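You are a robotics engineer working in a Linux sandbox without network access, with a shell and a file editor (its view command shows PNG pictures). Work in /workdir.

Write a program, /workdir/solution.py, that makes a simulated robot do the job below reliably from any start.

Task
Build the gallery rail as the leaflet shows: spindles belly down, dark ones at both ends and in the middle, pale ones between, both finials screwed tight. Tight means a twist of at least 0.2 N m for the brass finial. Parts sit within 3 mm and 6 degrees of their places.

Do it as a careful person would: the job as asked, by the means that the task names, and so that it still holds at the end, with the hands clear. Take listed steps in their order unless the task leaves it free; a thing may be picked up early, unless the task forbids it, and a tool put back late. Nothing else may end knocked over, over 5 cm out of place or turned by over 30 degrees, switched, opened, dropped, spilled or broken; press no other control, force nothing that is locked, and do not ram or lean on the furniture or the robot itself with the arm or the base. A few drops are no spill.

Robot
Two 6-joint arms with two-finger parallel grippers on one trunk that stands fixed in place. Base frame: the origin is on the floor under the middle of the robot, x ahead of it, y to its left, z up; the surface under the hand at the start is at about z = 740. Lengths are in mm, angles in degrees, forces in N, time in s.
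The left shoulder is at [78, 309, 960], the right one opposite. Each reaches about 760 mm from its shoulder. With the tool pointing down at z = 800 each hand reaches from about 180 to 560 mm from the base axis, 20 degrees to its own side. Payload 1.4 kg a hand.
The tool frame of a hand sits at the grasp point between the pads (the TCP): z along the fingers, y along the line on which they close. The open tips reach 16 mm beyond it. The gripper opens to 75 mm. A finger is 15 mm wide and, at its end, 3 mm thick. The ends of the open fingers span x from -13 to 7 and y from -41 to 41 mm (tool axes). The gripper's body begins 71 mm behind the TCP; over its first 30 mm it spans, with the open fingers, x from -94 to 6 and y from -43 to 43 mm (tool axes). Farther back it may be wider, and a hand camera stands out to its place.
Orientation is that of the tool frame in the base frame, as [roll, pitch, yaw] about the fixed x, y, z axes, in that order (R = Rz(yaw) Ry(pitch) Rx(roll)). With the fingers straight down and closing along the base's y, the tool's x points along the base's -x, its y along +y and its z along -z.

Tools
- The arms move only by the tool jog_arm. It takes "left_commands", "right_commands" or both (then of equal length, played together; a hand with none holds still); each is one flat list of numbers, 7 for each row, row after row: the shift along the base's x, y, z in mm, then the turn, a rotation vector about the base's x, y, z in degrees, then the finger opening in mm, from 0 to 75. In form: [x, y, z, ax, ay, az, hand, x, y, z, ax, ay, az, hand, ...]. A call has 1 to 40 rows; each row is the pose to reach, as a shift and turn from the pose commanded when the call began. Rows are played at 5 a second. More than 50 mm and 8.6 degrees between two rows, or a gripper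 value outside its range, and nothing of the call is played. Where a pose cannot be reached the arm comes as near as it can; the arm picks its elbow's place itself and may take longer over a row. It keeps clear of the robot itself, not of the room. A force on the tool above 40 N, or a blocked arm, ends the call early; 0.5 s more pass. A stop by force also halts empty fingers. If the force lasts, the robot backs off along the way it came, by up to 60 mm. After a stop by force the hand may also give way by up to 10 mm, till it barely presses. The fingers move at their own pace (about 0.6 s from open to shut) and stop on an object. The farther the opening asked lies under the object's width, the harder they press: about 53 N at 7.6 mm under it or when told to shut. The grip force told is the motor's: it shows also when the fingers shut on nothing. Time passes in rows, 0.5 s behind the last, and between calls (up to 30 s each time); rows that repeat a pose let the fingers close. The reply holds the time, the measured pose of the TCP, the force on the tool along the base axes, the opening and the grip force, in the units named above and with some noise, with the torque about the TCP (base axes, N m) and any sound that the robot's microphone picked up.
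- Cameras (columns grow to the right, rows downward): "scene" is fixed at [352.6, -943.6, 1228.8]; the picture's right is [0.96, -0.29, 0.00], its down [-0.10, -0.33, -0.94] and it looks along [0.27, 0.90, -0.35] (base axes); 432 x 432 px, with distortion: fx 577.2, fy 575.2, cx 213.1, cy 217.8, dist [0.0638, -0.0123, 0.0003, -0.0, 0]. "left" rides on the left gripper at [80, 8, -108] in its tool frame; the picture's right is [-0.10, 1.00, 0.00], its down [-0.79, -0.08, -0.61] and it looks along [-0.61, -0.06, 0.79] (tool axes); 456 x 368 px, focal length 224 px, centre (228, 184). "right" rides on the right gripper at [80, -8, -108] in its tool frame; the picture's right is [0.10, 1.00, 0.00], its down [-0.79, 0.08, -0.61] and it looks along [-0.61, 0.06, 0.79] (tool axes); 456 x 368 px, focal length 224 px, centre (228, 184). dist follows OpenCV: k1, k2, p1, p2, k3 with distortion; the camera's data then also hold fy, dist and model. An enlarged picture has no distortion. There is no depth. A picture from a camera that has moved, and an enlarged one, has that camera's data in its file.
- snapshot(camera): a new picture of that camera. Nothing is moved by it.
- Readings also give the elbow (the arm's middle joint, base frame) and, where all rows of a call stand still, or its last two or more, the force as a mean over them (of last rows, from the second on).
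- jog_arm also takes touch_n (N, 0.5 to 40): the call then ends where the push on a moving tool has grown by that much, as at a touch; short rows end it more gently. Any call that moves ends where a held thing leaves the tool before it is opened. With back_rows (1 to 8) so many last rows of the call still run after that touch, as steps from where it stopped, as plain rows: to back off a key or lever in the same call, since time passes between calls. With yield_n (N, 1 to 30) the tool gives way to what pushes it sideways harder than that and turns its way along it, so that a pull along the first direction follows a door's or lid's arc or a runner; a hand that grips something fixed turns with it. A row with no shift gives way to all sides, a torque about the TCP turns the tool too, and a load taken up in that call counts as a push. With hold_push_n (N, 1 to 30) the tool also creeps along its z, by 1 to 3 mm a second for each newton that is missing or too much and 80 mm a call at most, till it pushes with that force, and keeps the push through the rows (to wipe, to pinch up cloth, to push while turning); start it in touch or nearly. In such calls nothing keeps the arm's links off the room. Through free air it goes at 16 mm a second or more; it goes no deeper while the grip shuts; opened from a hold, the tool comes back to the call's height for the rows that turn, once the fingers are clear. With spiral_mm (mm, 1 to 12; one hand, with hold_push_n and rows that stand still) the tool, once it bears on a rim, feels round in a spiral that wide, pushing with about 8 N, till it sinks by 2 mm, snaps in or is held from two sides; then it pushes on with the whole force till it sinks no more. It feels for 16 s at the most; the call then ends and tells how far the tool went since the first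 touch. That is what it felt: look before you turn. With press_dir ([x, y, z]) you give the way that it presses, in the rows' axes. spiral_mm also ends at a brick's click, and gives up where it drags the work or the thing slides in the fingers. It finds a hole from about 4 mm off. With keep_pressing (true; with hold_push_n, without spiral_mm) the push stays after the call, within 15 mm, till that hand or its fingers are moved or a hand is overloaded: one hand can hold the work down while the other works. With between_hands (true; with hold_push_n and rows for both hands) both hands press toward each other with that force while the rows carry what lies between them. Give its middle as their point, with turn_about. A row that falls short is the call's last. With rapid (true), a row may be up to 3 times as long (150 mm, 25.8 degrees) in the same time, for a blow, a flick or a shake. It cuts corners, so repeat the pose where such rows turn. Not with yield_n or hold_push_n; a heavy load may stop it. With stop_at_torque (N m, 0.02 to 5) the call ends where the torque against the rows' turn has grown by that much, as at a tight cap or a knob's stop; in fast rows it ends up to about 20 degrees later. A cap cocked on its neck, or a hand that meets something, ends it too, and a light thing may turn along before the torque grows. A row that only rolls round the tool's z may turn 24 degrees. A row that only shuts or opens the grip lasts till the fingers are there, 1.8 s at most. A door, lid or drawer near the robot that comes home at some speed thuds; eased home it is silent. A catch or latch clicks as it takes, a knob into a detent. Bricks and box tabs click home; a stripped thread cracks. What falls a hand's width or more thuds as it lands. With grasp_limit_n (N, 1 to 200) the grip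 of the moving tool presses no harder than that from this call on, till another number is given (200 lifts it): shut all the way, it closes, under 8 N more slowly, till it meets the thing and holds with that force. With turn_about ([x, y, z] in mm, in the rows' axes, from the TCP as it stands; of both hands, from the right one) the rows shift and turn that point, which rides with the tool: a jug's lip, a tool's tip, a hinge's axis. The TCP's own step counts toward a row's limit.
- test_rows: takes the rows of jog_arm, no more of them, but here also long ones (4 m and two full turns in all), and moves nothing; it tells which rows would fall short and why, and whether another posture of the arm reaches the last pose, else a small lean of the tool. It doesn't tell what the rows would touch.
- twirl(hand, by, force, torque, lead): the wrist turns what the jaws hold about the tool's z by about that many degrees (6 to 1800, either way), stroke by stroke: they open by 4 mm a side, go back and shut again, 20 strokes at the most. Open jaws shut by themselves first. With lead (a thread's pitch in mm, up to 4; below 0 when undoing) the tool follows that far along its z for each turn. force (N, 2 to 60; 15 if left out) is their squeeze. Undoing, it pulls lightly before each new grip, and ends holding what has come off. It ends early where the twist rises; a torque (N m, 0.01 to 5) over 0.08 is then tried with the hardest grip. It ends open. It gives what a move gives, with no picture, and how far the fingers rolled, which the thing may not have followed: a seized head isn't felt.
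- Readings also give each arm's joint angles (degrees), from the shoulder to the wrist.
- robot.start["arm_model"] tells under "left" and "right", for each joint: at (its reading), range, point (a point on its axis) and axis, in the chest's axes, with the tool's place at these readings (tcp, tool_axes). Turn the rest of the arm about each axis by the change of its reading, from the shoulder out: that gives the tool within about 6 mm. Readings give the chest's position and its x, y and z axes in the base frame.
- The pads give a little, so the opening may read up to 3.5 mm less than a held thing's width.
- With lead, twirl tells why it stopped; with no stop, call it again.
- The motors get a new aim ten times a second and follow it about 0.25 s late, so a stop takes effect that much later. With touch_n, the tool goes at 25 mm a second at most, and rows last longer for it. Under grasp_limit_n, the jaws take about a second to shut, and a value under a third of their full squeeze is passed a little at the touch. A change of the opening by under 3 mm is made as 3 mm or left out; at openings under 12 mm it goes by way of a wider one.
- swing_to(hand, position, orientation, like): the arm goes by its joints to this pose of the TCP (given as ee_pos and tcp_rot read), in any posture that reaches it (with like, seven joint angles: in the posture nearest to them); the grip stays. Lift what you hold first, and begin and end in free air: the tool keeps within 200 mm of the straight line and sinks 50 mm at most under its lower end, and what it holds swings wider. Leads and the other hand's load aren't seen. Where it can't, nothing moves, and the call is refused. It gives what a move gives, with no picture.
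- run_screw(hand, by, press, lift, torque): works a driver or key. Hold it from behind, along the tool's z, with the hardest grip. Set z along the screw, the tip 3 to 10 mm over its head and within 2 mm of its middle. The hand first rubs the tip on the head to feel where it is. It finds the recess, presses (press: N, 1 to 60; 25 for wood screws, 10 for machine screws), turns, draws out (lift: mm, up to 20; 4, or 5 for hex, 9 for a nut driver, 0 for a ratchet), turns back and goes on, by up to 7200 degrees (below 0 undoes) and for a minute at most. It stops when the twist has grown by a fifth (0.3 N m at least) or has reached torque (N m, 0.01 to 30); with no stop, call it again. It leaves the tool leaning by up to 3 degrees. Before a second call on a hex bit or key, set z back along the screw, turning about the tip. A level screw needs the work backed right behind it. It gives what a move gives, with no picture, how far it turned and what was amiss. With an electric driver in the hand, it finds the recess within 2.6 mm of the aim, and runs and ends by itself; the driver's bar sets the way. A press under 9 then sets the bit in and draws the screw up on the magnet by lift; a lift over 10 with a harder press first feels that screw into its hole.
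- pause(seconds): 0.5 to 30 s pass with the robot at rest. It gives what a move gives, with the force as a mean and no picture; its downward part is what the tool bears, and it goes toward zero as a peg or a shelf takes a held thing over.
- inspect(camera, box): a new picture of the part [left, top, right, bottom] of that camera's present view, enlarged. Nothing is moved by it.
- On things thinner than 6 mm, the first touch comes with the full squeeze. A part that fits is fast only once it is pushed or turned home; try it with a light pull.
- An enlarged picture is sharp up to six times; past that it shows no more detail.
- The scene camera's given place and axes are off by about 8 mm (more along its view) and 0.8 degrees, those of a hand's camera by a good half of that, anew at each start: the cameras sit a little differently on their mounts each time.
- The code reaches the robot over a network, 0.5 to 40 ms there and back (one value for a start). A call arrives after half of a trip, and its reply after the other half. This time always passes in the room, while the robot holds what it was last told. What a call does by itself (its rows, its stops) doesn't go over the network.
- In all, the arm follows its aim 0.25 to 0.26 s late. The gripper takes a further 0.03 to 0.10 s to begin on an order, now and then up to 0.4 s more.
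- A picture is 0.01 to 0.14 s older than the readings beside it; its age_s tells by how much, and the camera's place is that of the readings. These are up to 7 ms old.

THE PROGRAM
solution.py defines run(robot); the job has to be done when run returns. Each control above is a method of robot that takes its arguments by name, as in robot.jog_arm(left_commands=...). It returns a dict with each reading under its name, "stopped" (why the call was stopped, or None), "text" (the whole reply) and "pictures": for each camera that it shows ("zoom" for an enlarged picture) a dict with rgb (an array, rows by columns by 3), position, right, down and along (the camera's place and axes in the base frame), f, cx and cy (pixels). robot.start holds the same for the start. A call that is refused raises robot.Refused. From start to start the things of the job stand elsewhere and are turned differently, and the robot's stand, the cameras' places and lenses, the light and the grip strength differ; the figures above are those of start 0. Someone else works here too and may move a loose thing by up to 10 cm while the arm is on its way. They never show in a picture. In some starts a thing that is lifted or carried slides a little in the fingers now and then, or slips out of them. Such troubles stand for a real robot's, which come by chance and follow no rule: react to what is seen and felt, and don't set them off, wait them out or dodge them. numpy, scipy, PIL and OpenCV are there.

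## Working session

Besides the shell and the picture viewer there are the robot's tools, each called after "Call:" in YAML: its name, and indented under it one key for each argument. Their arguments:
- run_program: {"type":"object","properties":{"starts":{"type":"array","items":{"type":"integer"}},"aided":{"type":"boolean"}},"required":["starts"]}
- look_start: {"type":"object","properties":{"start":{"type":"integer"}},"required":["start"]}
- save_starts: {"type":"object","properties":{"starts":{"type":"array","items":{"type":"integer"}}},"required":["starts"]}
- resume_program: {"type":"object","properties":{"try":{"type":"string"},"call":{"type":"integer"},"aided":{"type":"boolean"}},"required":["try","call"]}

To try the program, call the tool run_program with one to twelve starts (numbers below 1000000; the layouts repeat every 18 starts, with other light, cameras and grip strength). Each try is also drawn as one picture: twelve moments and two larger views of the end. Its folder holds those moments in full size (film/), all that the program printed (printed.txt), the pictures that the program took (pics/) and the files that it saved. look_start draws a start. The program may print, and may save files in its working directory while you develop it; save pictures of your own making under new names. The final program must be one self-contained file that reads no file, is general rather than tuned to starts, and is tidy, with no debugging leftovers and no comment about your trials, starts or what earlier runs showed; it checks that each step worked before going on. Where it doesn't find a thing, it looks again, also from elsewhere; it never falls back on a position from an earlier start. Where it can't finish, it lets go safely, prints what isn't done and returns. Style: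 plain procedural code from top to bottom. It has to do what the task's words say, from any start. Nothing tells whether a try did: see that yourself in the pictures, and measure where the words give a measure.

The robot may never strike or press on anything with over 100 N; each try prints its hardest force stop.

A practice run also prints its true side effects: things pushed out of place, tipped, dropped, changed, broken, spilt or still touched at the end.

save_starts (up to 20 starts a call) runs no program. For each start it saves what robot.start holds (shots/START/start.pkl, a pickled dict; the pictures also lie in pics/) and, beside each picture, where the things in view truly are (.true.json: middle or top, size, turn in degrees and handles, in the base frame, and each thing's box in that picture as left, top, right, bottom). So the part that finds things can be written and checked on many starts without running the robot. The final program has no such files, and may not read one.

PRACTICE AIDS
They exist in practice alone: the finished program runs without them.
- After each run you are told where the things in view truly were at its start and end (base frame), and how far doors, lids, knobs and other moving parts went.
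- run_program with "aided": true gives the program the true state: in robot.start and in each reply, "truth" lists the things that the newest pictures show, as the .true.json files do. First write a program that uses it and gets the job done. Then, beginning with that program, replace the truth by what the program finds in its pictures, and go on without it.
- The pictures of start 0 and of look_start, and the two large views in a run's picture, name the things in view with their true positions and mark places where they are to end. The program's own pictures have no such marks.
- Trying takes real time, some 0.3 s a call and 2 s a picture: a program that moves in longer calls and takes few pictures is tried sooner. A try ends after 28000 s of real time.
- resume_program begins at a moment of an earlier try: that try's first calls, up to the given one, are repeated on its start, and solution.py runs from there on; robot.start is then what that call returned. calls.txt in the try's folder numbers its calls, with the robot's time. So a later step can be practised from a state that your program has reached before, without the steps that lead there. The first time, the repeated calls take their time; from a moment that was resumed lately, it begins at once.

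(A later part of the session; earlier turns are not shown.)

```bash
cd /workdir && ls -la . src dev runs && cat dev/build.sh && cat src/00_head.py src/10_geom.py
```

```text
.:
total 84
drwxr-xr-x  9 agent agent  4096 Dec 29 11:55 .
drwxr-xr-x 22 root  root   4096 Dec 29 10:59 ..
drwxr-xr-x  2 agent agent  4096 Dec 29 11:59 dev
drwxr-xr-x  2 agent agent  4096 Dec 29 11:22 out
drwxr-xr-x  2 agent agent  4096 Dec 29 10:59 pics
drwxr-xr-x 12 agent agent  4096 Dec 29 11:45 runs
drwxr-xr-x 20 agent agent  4096 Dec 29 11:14 shots
-rw-r--r--  1 agent agent 41050 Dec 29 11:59 solution.py
drwxr-xr-x  2 agent agent  4096 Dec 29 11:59 src
drwxr-xr-x  3 agent agent  4096 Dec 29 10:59 start0

dev:
total 88
drwxr-xr-x 2 agent agent 4096 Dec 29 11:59 .
drwxr-xr-x 9 agent agent 4096 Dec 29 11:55 ..
-rwxr-xr-x 1 agent agent  186 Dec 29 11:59 build.sh
-rw-r--r-- 1 agent agent 1391 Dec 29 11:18 e1.py
-rw-r--r-- 1 agent agent 1836 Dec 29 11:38 e2.py
-rw-r--r-- 1 agent agent 1318 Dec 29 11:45 e3.py
-rw-r--r-- 1 agent agent  539 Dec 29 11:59 e4.py
-rw-r--r-- 1 agent agent 1597 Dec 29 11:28 exp_head.py
-rw-r--r-- 1 agent agent  615 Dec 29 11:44 f1.py
-rw-r--r-- 1 agent agent 2306 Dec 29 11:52 g1.py
-rw-r--r-- 1 agent agent 1840 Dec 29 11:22 h1.py
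-rw-r--r-- 1 agent agent 2687 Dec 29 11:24 h2.py
-rw-r--r-- 1 agent agent 2035 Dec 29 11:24 h3.py
-rw-r--r-- 1 agent agent 3032 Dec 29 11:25 h4.py
-rw-r--r-- 1 agent agent 1371 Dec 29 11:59 hook.py
-rw-r--r-- 1 agent agent 1793 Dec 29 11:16 kin.py
-rw-r--r-- 1 agent agent  921 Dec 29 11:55 lib.py
-rw-r--r-- 1 agent agent  758 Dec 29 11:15 mont.py
-rw-r--r-- 1 agent agent 1258 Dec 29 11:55 p1.py
-rw-r--r-- 1 agent agent  402 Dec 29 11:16 t1.py
-rw-r--r-- 1 agent agent  213 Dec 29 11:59 t2.py
-rw-r--r-- 1 agent agent  990 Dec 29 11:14 tab.py

runs:
total 48
drwxr-xr-x 12 agent agent 4096 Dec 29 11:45 .
drwxr-xr-x  9 agent agent 4096 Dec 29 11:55 ..
drwxr-xr-x  3 agent agent 4096 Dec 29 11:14 002_start1
drwxr-xr-x  4 agent agent 4096 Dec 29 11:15 003_start5
drwxr-xr-x  4 agent agent 4096 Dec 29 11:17 004_start7
drwxr-xr-x  4 agent agent 4096 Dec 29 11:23 005_start22
drwxr-xr-x  4 agent agent 4096 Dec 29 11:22 005_start4
drwxr-xr-x  4 agent agent 4096 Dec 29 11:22 005_start7
drwxr-xr-x  4 agent agent 4096 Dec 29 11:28 006_start8
drwxr-xr-x  4 agent agent 4096 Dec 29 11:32 007_start8
drwxr-xr-x  4 agent agent 4096 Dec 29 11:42 008_start8
drwxr-xr-x  4 agent agent 4096 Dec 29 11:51 009_start8

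src:
total 64
drwxr-xr-x 2 agent agent  4096 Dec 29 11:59 .
drwxr-xr-x 9 agent agent  4096 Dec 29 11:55 ..
-rw-r--r-- 1 agent agent  2098 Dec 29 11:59 00_head.py
-rw-r--r-- 1 agent agent  4957 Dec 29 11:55 10_geom.py
-rw-r--r-- 1 agent agent 12882 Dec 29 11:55 20_edges.py
-rw-r--r-- 1 agent agent  6584 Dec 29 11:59 30_motion.py
-rw-r--r-- 1 agent agent 12345 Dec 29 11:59 40_calib.py
-rw-r--r-- 1 agent agent   274 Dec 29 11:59 90_main.py
#!/bin/bash
cd /workdir
if [ -n "$1" ]; then cat src/*.py dev/hook.py "$@" > solution.py; else cat src/*.py > solution.py; fi
python3 -c "compile(open('solution.py').read(),'s','exec')"
"""Builds the gallery rail: posts, spindles, top rail and finials, in the leaflet's order.

The arms' readings are off by some degrees, so each arm is first calibrated on the holes of the
two rails. All parts are then found, gripped and set in by fitting their outlines to pictures
from the hand cameras. Lengths are in mm, angles in degrees; a pose is (position, rotation).
"""
import itertools

import cv2
import numpy as np
from scipy import ndimage
from scipy.spatial.transform import Rotation

# ---------------------------------------------------------------- the kit and the robot

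TABLE = 740.0
RAIL_LENGTH = 470.0
PITCH = 430.0 / 9
ROD_AT = 215.0
ROD_TOP = 855.0
SOCKETS = (np.arange(8) - 3.5) * PITCH
PATTERN = ["dark", "pale", "pale", "dark", "dark", "pale", "pale", "dark"]
BLOCK_SLOTS = (np.arange(4) - 1.5) * 44.0
TENON = 12.0
# Length, width and height of the boards, and the places and radii of their holes.
BOARD = {"bottom": (RAIL_LENGTH, 50.0, 18.0), "top": (RAIL_LENGTH, 32.0, 14.0), "block": (180.0, 56.0, 22.0)}
HOLES = {"bottom": [(s, 4.3) for s in SOCKETS],
         "top": [(-ROD_AT, 3.5)] + [(s, 4.3) for s in SOCKETS] + [(ROD_AT, 3.5)],
         "block": []}
# Turned parts as (height, radius) from the lower end up.
PROFILE = {
    "spindle": [(0, 2.2), (2, 4), (12, 4), (12, 8), (20, 8), (23, 5.5), (32, 9), (36, 9), (56, 4.8), (61, 4.8),
                (63.3, 6.8), (64.7, 6.8), (67, 4.8), (70, 7), (82, 7), (82, 4), (92, 4), (94, 2.2)],
    "post": [(0, 12), (16, 12), (22, 9.5), (27, 12), (43, 12), (48, 9.5), (54, 12), (70, 12)],
    "finial": [(0, 9), (14, 9), (16, 13), (27, 13), (29, 12), (35, 4)],
    "rod": [(0, 3), (96, 3), (97, 2)]}

HANDS = ("left", "right")
SIDE = {"left": 1, "right": -1}
JOINTS = [0, 1, 3, 4, 5, 6]
LINK_MASS = [1.47, 0.98, 0.47, 0.4, 0.7]
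# A finger's outline as (tool z, thickness, reach toward the tool's -x).
FINGER = [(15.5, 2.9, 4), (6, 4.6, 11), (-12, 7.6, 20), (-30, 15, 36), (-48, 23, 62), (-62, 23, 94)]
UP = np.array([0.0, 0.0, 1.0])
ZERO = np.zeros(3)


class Trouble(Exception):
    """A step that can't be finished."""


# ---------------------------------------------------------------- geometry and kinematics

def turn(vector):
    return cv2.Rodrigues(np.radians(np.asarray(vector, float)))[0]


def turn_vector(rotation):
    return Rotation.from_matrix(rotation).as_rotvec(degrees=True)


def unit(v):
    return v / (np.linalg.norm(v, axis=-1, keepdims=True) + 1e-12)


def yawed(angle):
    return turn([0, 0, angle])


def heading(v):
    return np.degrees(np.arctan2(v[1], v[0]))


def wrap(angle, period=360):
    return (angle + period / 2) % period - period / 2


def tool_rotation(yaw, pitch):
    """Fingers down, then leant forward by pitch, with 'forward' at the heading yaw."""
    return yawed(yaw) @ turn([0, -pitch, 0]) @ np.diag([-1.0, 1.0, -1.0])


def shortest_turn(a, b):
    """The rotation that takes the direction a to the direction b."""
    axis = np.cross(a, b)
    return turn(unit(axis) * np.degrees(np.arctan2(np.linalg.norm(axis), a @ b)))


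def compose(a, b):
    return a[0] + a[1] @ b[0], a[1] @ b[1]


def inverse(a):
    return -a[1].T @ a[0], a[1].T


def shifted(pose, shift):
    return pose[0] + np.asarray(shift, float), pose[1]


def read_arm(start, hand):
    """The arm's model, its camera's mount and its still unknown errors."""
    model, picture = start["arm_model"][hand], start["pictures"][hand]
    chest = np.array(start["chest position"], float)
    tool = np.array(model["tcp"]) + chest, Rotation.from_matrix(np.array(model["tool_axes"]).T).as_matrix()
    return {"at": np.array(model["at"])[JOINTS], "range": np.array(model["range"])[JOINTS], "tool": tool,
            "points": np.array(model["point"])[JOINTS] + chest, "axes": unit(np.array(model["axis"])[JOINTS]),
            "mount": compose(inverse(tool), picture_pose(picture)), "errors": ERROR_MEAN.copy()}


def picture_pose(picture):
    axes = np.array([picture["right"], picture["down"], picture["along"]], float).T
    return np.array(picture["position"], float), Rotation.from_matrix(axes).as_matrix()


def forward(arm, q):
    """The tool's pose and each joint's point and axis at the joint angles q."""
    shift, rotation, points, axes = ZERO, np.eye(3), [], []
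    for point, axis, angle in zip(arm["points"], arm["axes"], q - arm["at"]):
        points.append(shift + rotation @ point)
        axes.append(rotation @ axis)
        step = turn(axis * angle)
        shift, rotation = shift + rotation @ (point - step @ point), rotation @ step
    return compose((shift, rotation), arm["tool"]), np.array(points), np.array(axes)


def solve_joints(arm, pose, q=None):
    """The joint angles for a pose, and how far they fall short of it."""
    q = np.array(arm["at"] if q is None else q, float)
    for _ in range(40):
        (p, rotation), points, axes = forward(arm, q)
        miss = np.r_[pose[0] - p, 3 * turn_vector(pose[1] @ rotation.T)]
        jacobian = np.vstack([np.radians(np.cross(axes, p - points)).T, 3 * axes.T])
        step = np.linalg.solve(jacobian.T @ jacobian + 0.02 * np.eye(6), jacobian.T @ miss)
        new = np.clip(q + step * min(1, 25 / (np.abs(step).max() + 1e-9)), *arm["range"].T)
        if np.abs(new - q).max() < 0.002:
            break
        q = new
    return q, np.linalg.norm(miss)


# An arm's errors: 6 joint offsets, 4 sags per N m, the base's shift and tilt, the camera's shift and turn.
ERROR_MEAN = np.r_[np.zeros(6), 0.06, 0.05, 0.35, 0.5, np.zeros(11)]
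ERROR_SPREAD = np.r_[1, 1.2, 1.2, 3.5, 3, 3, 0.04, 0.06, 0.15, 0.4, 15, 6, 4, 0.3, 0.3, 4, 4, 4, 0.5, 0.5, 0.5]


def gravity_torques(arm, q):
    (_, rotation), points, axes = forward(arm, q)
    centres = np.array([(points[1] + points[2]) / 2, (points[2] + points[3]) / 2, points[3], points[4],
                        points[5] + 50 * rotation[:, 2]])
    weights = np.outer(LINK_MASS, -0.00981 * UP)
    return np.array([np.cross(centres[i - 1:] - points[i], weights[i - 1:]).sum(0) @ axes[i] for i in range(1, 5)])


def joint_errors(arm, q):
    return arm["errors"][:6] + np.r_[0, arm["errors"][6:10] * gravity_torques(arm, q), 0]


def base_error(arm):
    tilt = turn(np.r_[arm["errors"][13:15], 0])
    return arm["errors"][10:13] + arm["points"][0] - tilt @ arm["points"][0], tilt


def true_tool(arm, q):
    """Where the tool truly is when its motors read q."""
    return compose(base_error(arm), forward(arm, q + joint_errors(arm, q))[0])


def true_mount(arm):
    return compose(arm["mount"], (arm["errors"][15:18], turn(arm["errors"][18:21])))


def joints_for(arm, pose, q=None):
    """The motor angles that bring the tool truly to a pose, and their room to the joints' ends."""
    free = dict(arm, range=arm["range"] + [-8, 8])
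    q, miss = solve_joints(free, compose(inverse(base_error(arm)), pose), q)
    q = q - joint_errors(arm, q - joint_errors(arm, q))
    low, high = arm["range"].T + [[0, 0, 22, 0, 0, 0], [0, 0, 0, 0, 0, 0]]
    return q, min((q - low).min(), (high - q).min()) if miss < 0.3 else -10 - miss
```

```bash
cd /workdir && cat src/20_edges.py src/30_motion.py
```

```text
# ---------------------------------------------------------------- outlines and edge fitting

def project(view, points):
    """Pixel places of points, and their depths."""
    local = (points - view["camera"][0]) @ view["camera"][1]
    depth = np.maximum(local[..., 2:], 1.0)
    return local[..., :2] / depth * view["f"] + view["centre"], depth[..., 0]


def on_plane(view, pixels, height):
    """Where the rays through these pixels meet a level plane."""
    rays = np.c_[(pixels - view["centre"]) / view["f"], np.ones(len(pixels))] @ view["camera"][1].T
    return view["camera"][0] + rays * ((height - view["camera"][0][2]) / np.minimum(rays[:, 2], -1e-3))[:, None]


def sample(image, pixels):
    """Bilinear values of an image at pixel places; zero outside it."""
    flat = pixels.reshape(-1, 2).astype(np.float32)
    grid = np.pad(flat, ((0, -len(flat) % 256 or 256), (0, 0))).reshape(-1, 256, 2)
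    values = cv2.remap(image, grid, None, cv2.INTER_LINEAR)
    return values.reshape(-1, *image.shape[2:])[:len(flat)].reshape(*pixels.shape[:-1], *image.shape[2:])


def finger_corners(gap, side):
    return np.array([[x, side * (gap / 2 + y), z] for z, thick, reach in FINGER
                     for x, y in ((6, 0), (6, thick), (-reach, 0), (-reach, 0.6 * thick))])


def free_mask(view):
    """1 where the picture isn't covered by the gripper itself."""
    if "free" not in view:
        mask = np.ones(view["rgb"].shape[:2], np.uint8)
        solids = [np.array(list(itertools.product((-94, 9), (-64, 64), (-130, -61))), float)]
        for side in (-1, 1):
            corners = finger_corners(view["gap"], side)
            solids += [corners[i:i + 8] for i in range(0, len(corners) - 4, 4)]
        for solid in solids:
            pixels = project(view, view["tool"][0] + solid @ view["tool"][1].T)[0]
            cv2.fillConvexPoly(mask, cv2.convexHull(np.clip(pixels, -9000, 9000).round().astype(np.int32)), 0)
        grow = 2 * int(1 + view["f"] / 250) + 1
        view["free"] = cv2.erode(mask, np.ones((grow, grow), np.uint8), borderValue=0).astype(np.float32)
    return view["free"]


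def edge_tensor(view, blur):
    """Products of the colour gradients (xx, xy, yy), weighing hue more than shade."""
    if ("edges", blur) not in view:
        log = np.log(cv2.GaussianBlur(view["rgb"].astype(np.float32), (0, 0), blur) + 20)
        colour = np.dstack([1.6 * (log[..., 0] - log[..., 2]), 2 * (log[..., 0] - log[..., 1]), log.mean(2)])
        dx, dy = (cv2.Scharr(colour, -1, *way, scale=(blur + 0.5) / 32) for way in ((1, 0), (0, 1)))
        view["edges", blur] = np.dstack([(dx * dx).sum(2), (dx * dy).sum(2), (dy * dy).sum(2)])
    return view["edges", blur]


def edge_response(view, blur, pixels, normals):
    """The strength of the edge across each normal, and how much (0 to 1) it looks like an outline."""
    xx, xy, yy = np.moveaxis(sample(edge_tensor(view, blur), pixels), -1, 0)
    nx, ny = normals[..., 0], normals[..., 1]
    across = np.maximum(xx * nx * nx + 2 * xy * nx * ny + yy * ny * ny, 0)
    return np.sqrt(across), across / (across + 5 * np.maximum(xx + yy - across, 0) + 0.03 ** 2)


def turned_outline(kind, eye):
    """Points and tangents of a turned part's outline, seen from eye; all in the part's own frame."""
    profile = np.array(PROFILE[kind], float)
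    closed = np.vstack([[profile[0, 0], 0], profile, [profile[-1, 0], 0]])
    away, toward = np.hypot(eye[0], eye[1]) + 1e-6, np.arctan2(eye[1], eye[0])
    dh, dr = np.diff(closed, axis=0).T
    grazing = (closed[:-1, 1] * dh + dr * (eye[2] - closed[:-1, 0])) / (away * np.maximum(dh, 1e-6))
    angles = np.arccos(np.clip(grazing, -1, 1))
    rows = []
    for i, (h, r) in enumerate(closed[:-1]):
        if abs(grazing[i]) < 1:
            count = max(1, int(np.hypot(dh[i], dr[i]) / 1.2))
            rows += [(h + t * dh[i], r + t * dr[i], angles[i], dh[i], dr[i], 0) for t in (np.arange(count) + 0.5) / count]
        if i and dh[i - 1] * dr[i] < dh[i] * dr[i - 1]:
            count = int(abs(angles[i] - angles[i - 1]) * r / 0.8 + 0.5)
            rows += [(h, r, angles[i - 1] + (k + 0.5) / count * (angles[i] - angles[i - 1]), 0, 0, 1) for k in range(count)]
    h, r, angle, up, out, around = np.tile(np.array(rows), (2, 1)).T
    angle = toward + angle * np.repeat([1, -1], len(rows))
    cos, sin = np.cos(angle), np.sin(angle)
    points = np.c_[r * cos, r * sin, h]
    tangents = unit(np.c_[out * cos - around * sin, out * sin + around * cos, up])
    seen = ~hidden_by_turned(kind, points, eye, -0.12)
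    return points[seen], tangents[seen]


def hidden_by_turned(kind, points, eye, grow):
    """Whether a turned part, grown by some mm, lies between points and the eye (in the part's frame)."""
    heights, radii = np.array(PROFILE[kind], float).T
    rays = unit(eye - points)
    nearest = np.clip(-(points[:, :2] * rays[:, :2]).sum(1) / ((rays[:, :2] ** 2).sum(1) + 1e-9), 0, 300)
    steps = np.maximum(nearest[:, None] + np.arange(-30, 40, 1.5), 0.7)
    path = points[:, None] + steps[..., None] * rays[:, None]
    radius = np.interp(path[..., 2], heights + 1e-6 * np.arange(len(heights)), radii + grow, -1, -1)
    return (np.hypot(path[..., 0], path[..., 1]) < radius).any(1)


def board_outline(kind, eye):
    """Points and tangents of a board's top edges, its upright corners and the rims of its holes."""
    length, width, height = BOARD[kind]
    corners = np.array([[1, 1, 0], [-1, 1, 0], [-1, -1, 0], [1, -1, 0]]) * [length / 2, width / 2, 0]
    lines, facing = [], []
    for a, b in zip(corners, np.roll(corners, -1, 0)):
        lines.append((a + height * UP, b + height * UP))
        facing.append((eye - a) @ unit(a + b) > 0)
    lines += [(a, a + height * UP) for i, a in enumerate(corners) if facing[i] != facing[i - 1]]
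    points, tangents = [], []
    for a, b in lines:
        size = np.linalg.norm(b - a)
        count = int(size / (4 if size > 100 else 2))
        points.append(a + np.outer((np.arange(count) + 0.5) / count, b - a))
        tangents.append(np.tile(unit(b - a), (count, 1)))
    angle = np.linspace(0, 2 * np.pi, 20, endpoint=False)
    for place, radius in HOLES[kind]:
        points.append(np.c_[place + radius * np.cos(angle), radius * np.sin(angle), np.full(20, height)])
        tangents.append(np.c_[-np.sin(angle), np.cos(angle), np.zeros(20)])
    return np.vstack(points), np.vstack(tangents)


def fingertip_outline(side):
    """Points and tangents along the end of a fully open finger, in the tool's frame."""
    corners = np.array([[5, 44.1, -6], [5, 40.3, 15.5], [5, 38.0, 15.5], [5, 36.6, 10]]) * [1, side, 1]
    lines = [(a, b, (np.arange(n) + 1) / (n + 1)) for a, b, n in zip(corners, corners[1:], (24, 7, 6))]
    return (np.vstack([a + np.outer(t, b - a) for a, b, t in lines]),
            np.vstack([np.tile(unit(b - a), (len(t), 1)) for a, b, t in lines]))


def hidden_by(kind, pose, points, eye):
    """Whether a part at a pose lies between points and the eye."""
    points, eye = (points - pose[0]) @ pose[1], (eye - pose[0]) @ pose[1]
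    if kind in PROFILE:
        return hidden_by_turned(kind, points, eye, 1.0)
    length, width, height = BOARD[kind]
    ends = [(np.array(corner) - points) / (eye - points + 1e-9)
            for corner in ([-length / 2 - 1, -width / 2 - 1, 0], [length / 2 + 1, width / 2 + 1, height])]
    enter, leave = np.minimum(*ends).max(1), np.maximum(*ends).min(1)
    return (enter < leave) & (leave > 0.01) & (enter < 1)


def visible_outline(view, kind, pose, others):
    """The outline's points that the view shows, and the outline's normals there in the picture."""
    eye = view["camera"][0]
    if kind in (-1, 1):
        points, tangents = fingertip_outline(kind)
    else:
        points, tangents = (turned_outline if kind in PROFILE else board_outline)(kind, (eye - pose[0]) @ pose[1])
    points, tangents = pose[0] + points @ pose[1].T, tangents @ pose[1].T
    pixels, depth = project(view, points)
    seen = (depth > 20) & ((sample(free_mask(view), pixels) > 0.9) | (kind in (-1, 1)))
    for other, other_pose in others:
        if seen.any():
            seen[seen] = ~hidden_by(other, other_pose, points[seen], eye)
    along = unit(project(view, points + 0.1 * tangents)[0] - pixels)
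    return points[seen], np.c_[along[:, 1], -along[:, 0]][seen]


def slide(direction, spread, search=0):
    """A freedom of a fitted part: a shift, with its expected size and the range that is searched."""
    return {"shift": np.asarray(direction, float), "axis": ZERO, "about": ZERO, "spread": spread, "search": search}


def swivel(axis, about, spread, search=0):
    """A freedom of a fitted part: a turn about a point."""
    return {"shift": ZERO, "axis": np.asarray(axis, float), "about": about, "spread": spread, "search": search}


def displaced(pose, freedoms, amounts):
    for freedom, amount in zip(freedoms[::-1], amounts[::-1]):
        rotation = turn(freedom["axis"] * amount)
        pose = compose((freedom["shift"] * amount + freedom["about"] - rotation @ freedom["about"], rotation), pose)
    return pose


def motions(points, freedoms, amounts):
    """How each point moves for one unit of each freedom."""
    shift = sum(f["shift"] * a for f, a in zip(freedoms, amounts))
    return np.array([f["shift"] + np.radians(np.cross(f["axis"], points - f["about"] - shift)) for f in freedoms])


def search_outline(views, kind, pose, freedoms, others):
    """The amounts of the freedoms, out of a grid, at which the outline lies best on edges."""
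    none = np.zeros(len(freedoms))
    parts = [(view, *visible_outline(view, kind, pose, others)) for view in views]
    parts = [(view, points[::1 + len(points) // 150], normals[::1 + len(points) // 150])
             for view, points, normals in parts if len(points) > 3]
    if not parts:
        return none
    rates = np.max([np.linalg.norm(project(view, points + motions(points, freedoms, none))[0]
                                   - project(view, points)[0], axis=2).mean(1) for view, points, _ in parts], axis=0)
    ranges = np.array([f["search"] for f in freedoms], float)
    step = 2.5
    while np.prod(2 * np.ceil(ranges * rates / step) + 1) > 6000:
        step *= 1.2
    grid = np.array(list(itertools.product(*[np.linspace(-r, r, 2 * int(np.ceil(r * rate / step)) + 1)
                                             for r, rate in zip(ranges, rates)])))
    score = 0
    for view, points, normals in parts:
        pixels = project(view, points + np.tensordot(grid, motions(points, freedoms, none), 1))[0]
        score = score + edge_response(view, max(1.5, round(step / 2)), pixels, normals)[1].sum(1)
    return grid[np.argmax(score * (1 - 0.04 * ((grid / (ranges + 1e-9)) ** 2).sum(1)))]


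def edge_offsets(view, pixels, normals, reach):
    """For each outline point the way to the best edge along its normal, and that edge's quality."""
    offsets = np.arange(-reach, reach + 0.1, 0.5)
    strength, quality = edge_response(view, 1.0, pixels[:, None] + offsets[:, None] * normals[:, None], normals[:, None])
    peak = (strength[:, 1:-1] >= strength[:, :-2]) & (strength[:, 1:-1] > strength[:, 2:])
    merit = peak * (quality * np.sqrt(strength) * np.exp(-0.5 * (offsets / (0.7 * reach)) ** 2))[:, 1:-1]
    rows, best = np.arange(len(pixels)), merit.argmax(1) + 1
    low, mid, high = (strength[rows, np.clip(best + k, 0, len(offsets) - 1)] for k in (-2, 0, 2))
    between = np.clip(0.5 * (low - high) / np.minimum(low - 2 * mid + high, -1e-9), -0.5, 0.5)
    return offsets[best] + between, quality[rows, best] * (merit.max(1) > 0)


def fit_outline(views, kind, pose, freedoms, others=()):
    """Fits a part to the views' edges. Gives its pose, the share of its outline found, and the points found."""
    amounts = search_outline(views, kind, pose, freedoms, others)
    prior = np.diag([f["spread"] ** -2.0 for f in freedoms])
    found = total = 0
    for reach in (7, 5, 4, 3, 3, 2.5, 2.5):
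        normal, right, found, total = prior.copy(), -prior @ amounts, 0, 0
        for view in views:
            points, normals = visible_outline(view, kind, displaced(pose, freedoms, amounts), others)
            if len(points):
                pixels = project(view, points)[0]
                offsets, quality = edge_offsets(view, pixels, normals, reach)
                rates = ((project(view, points + 0.01 * motions(points, freedoms, amounts))[0] - pixels) * normals).sum(2) * 100
                weights = quality / (1 + (offsets / (0.3 * reach)) ** 2) ** 2
                normal += (rates * weights) @ rates.T
                right += (rates * weights) @ offsets
                found, total = found + ((quality > 0.4) & (np.abs(offsets) < 1.5)).sum(), total + len(points)
        amounts = amounts + np.linalg.solve(normal, right)
    return displaced(pose, freedoms, amounts), found / max(total, 1), found


# ---------------------------------------------------------------- moving and looking

def note(job, reply):
    job["reading"].update(reply)
    return reply


def read_pose(job, hand):
    return (np.array(job["reading"][hand + "_ee_pos"], float),
            Rotation.from_euler("xyz", job["reading"][hand + "_tcp_rot"], degrees=True).as_matrix())


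def read_joints(job, hand, pose=None):
    rough = np.array(job["reading"][hand + "_joint angles"], float)[JOINTS]
    return solve_joints(job["arm"][hand], pose or read_pose(job, hand), rough)[0]


def here(job, hand):
    """The tool's true pose."""
    return true_tool(job["arm"][hand], read_joints(job, hand))


def gap(job, hand):
    return job["reading"][hand + "_finger_gap"]


def play(job, paths, **options):
    """Plays equally long lists of motor poses, one for each moving hand. Tells why it was stopped."""
    for first in range(0, len(next(iter(paths.values()))), 40):
        rows = {}
        for hand, path in paths.items():
            p, rotation = job["command"][hand]
            rows[hand + "_commands"] = [float(x) for pose in path[first:first + 40] for x in
                                        (*(pose[0] - p), *turn_vector(pose[1] @ rotation.T), job["opening"][hand])]
        stopped = note(job, job["robot"].jog_arm(**rows, **options))["stopped"]
        for hand, path in paths.items():
            job["command"][hand] = read_pose(job, hand) if stopped else path[first:first + 40][-1]
        if stopped:
            return stopped
    return None


def motor_pose(job, hand, pose):
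    arm = job["arm"][hand]
    return forward(arm, joints_for(arm, pose, read_joints(job, hand))[0])[0]


def line(job, starts, ends, step):
    """Straight paths for the hands between motor poses; the tools turn as their joints would take them."""
    joints = {hand: [solve_joints(job["arm"][hand], pose, read_joints(job, hand))[0] for pose in (starts[hand], ends[hand])]
              for hand in ends}
    count = int(np.ceil(max(max(np.linalg.norm(ends[hand][0] - starts[hand][0]) / step for hand in ends), 1)))
    while True:
        paths = {}
        for hand, (a, b) in joints.items():
            whole = turn_vector(ends[hand][1] @ starts[hand][1].T)
            wide = np.linalg.norm(whole) > 60 or abs(b[5] - a[5]) > 90
            paths[hand] = [(starts[hand][0] + t * (ends[hand][0] - starts[hand][0]),
                            forward(job["arm"][hand], a + t * (b - a))[0][1] if wide else turn(whole * t) @ starts[hand][1])
                           for t in np.arange(1, count + 1) / count]
        turns = [np.linalg.norm(turn_vector(b[1] @ a[1].T))
                 for hand, path in paths.items() for a, b in zip([starts[hand]] + path, path)]
        if max(turns) < min(8, 2 + step / 4) or count > 150:
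            return paths
        count += 1 + count // 8


def move(job, poses, step=40, hold=0, **options):
    """Takes the tools in straight lines to true poses, by some mm a row. Tells why it was stopped."""
    paths = line(job, job["command"], {hand: motor_pose(job, hand, pose) for hand, pose in poses.items()}, step)
    return play(job, {hand: path + path[-1:] * hold for hand, path in paths.items()}, **options)


def travel(job, poses, step=40):
    """A move through free air; what is left of the way after a stop or a lost aim is made up."""
    for _ in range(3):
        stopped = move(job, poses, step, hold=1)
        astray = [hand for hand in poses if np.linalg.norm(read_pose(job, hand)[0] - job["command"][hand][0]) > 7
                  or np.linalg.norm(turn_vector(read_pose(job, hand)[1] @ job["command"][hand][1].T)) > 1.8]
        if stopped and "force" in stopped:
            raise Trouble("the arm met something on its way")
        if not stopped and not astray:
            return
        for hand in astray:
            job["command"][hand] = read_pose(job, hand)


def set_fingers(job, openings, **options):
    job["opening"].update(openings)
    return play(job, {hand: [job["command"][hand]] * 2 for hand in openings}, **options)


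def park_pose(hand):
    return np.array([270.0, SIDE[hand] * 440, 1000]), tool_rotation(SIDE[hand] * 15, 0)


def rise(job, hands, height):
    """Straight up to at least this height."""
    poses = {hand: here(job, hand) for hand in hands}
    if any(pose[0][2] < height - 4 for pose in poses.values()):
        travel(job, {hand: shifted(pose, max(0, height - pose[0][2]) * UP) for hand, pose in poses.items()}, 20)


def park(job, hands):
    rise(job, hands, 900)
    travel(job, {hand: park_pose(hand) for hand in hands})


def place_view(job, view):
    """Sets a view's true camera and tool poses from the arm's errors as they are known now."""
    arm = job["arm"][view["hand"]]
    view["tool"] = true_tool(arm, view["q"])
    view["camera"] = compose(view["tool"], true_mount(arm))
    return view


def look(job, hand, box=None):
    """A view from a hand's camera, of the whole picture or of a box in it."""
    if box is None:
        picture = job["robot"].snapshot(camera=hand)["pictures"][hand]
    else:
        picture = job["robot"].inspect(camera=hand, box=[int(round(x)) for x in box])["pictures"]["zoom"]
    tool = compose(picture_pose(picture), inverse(job["arm"][hand]["mount"]))
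    return place_view(job, {"hand": hand, "rgb": np.asarray(picture["rgb"]), "f": picture["f"], "gap": gap(job, hand),
                            "centre": np.array([picture["cx"], picture["cy"]]) - 0.5, "q": read_joints(job, hand, tool)})


def look_at(job, hand, points, margin):
    """An enlarged view that holds the points with some mm round them."""
    picture = job["robot"].start["pictures"][hand]
    size = np.array(picture["rgb"].shape[1::-1])
    whole = {"camera": compose(here(job, hand), true_mount(job["arm"][hand])), "f": picture["f"],
             "centre": np.array([picture["cx"], picture["cy"]])}
    pixels, depth = project(whole, np.atleast_2d(points))
    room = (margin * picture["f"] / np.maximum(depth, 40))[:, None]
    low, high = np.clip((pixels - room).min(0), 0, size), np.clip((pixels + room).max(0), 0, size)
    span = size * np.clip(((high - low) / size).max(), 1 / 6, 1)
    low = np.clip((low + high - span) / 2, 0, size - span)
    return look(job, hand, [*low, *(low + span)])


def look_wide(job, hand):
    """The two quarters of the picture that the gripper leaves free, each enlarged."""
    height, width = job["robot"].start["pictures"][hand]["rgb"].shape[:2]
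    return [look(job, hand, [left, 0, left + width / 2, height / 2]) for left in (0, width / 2)]
```

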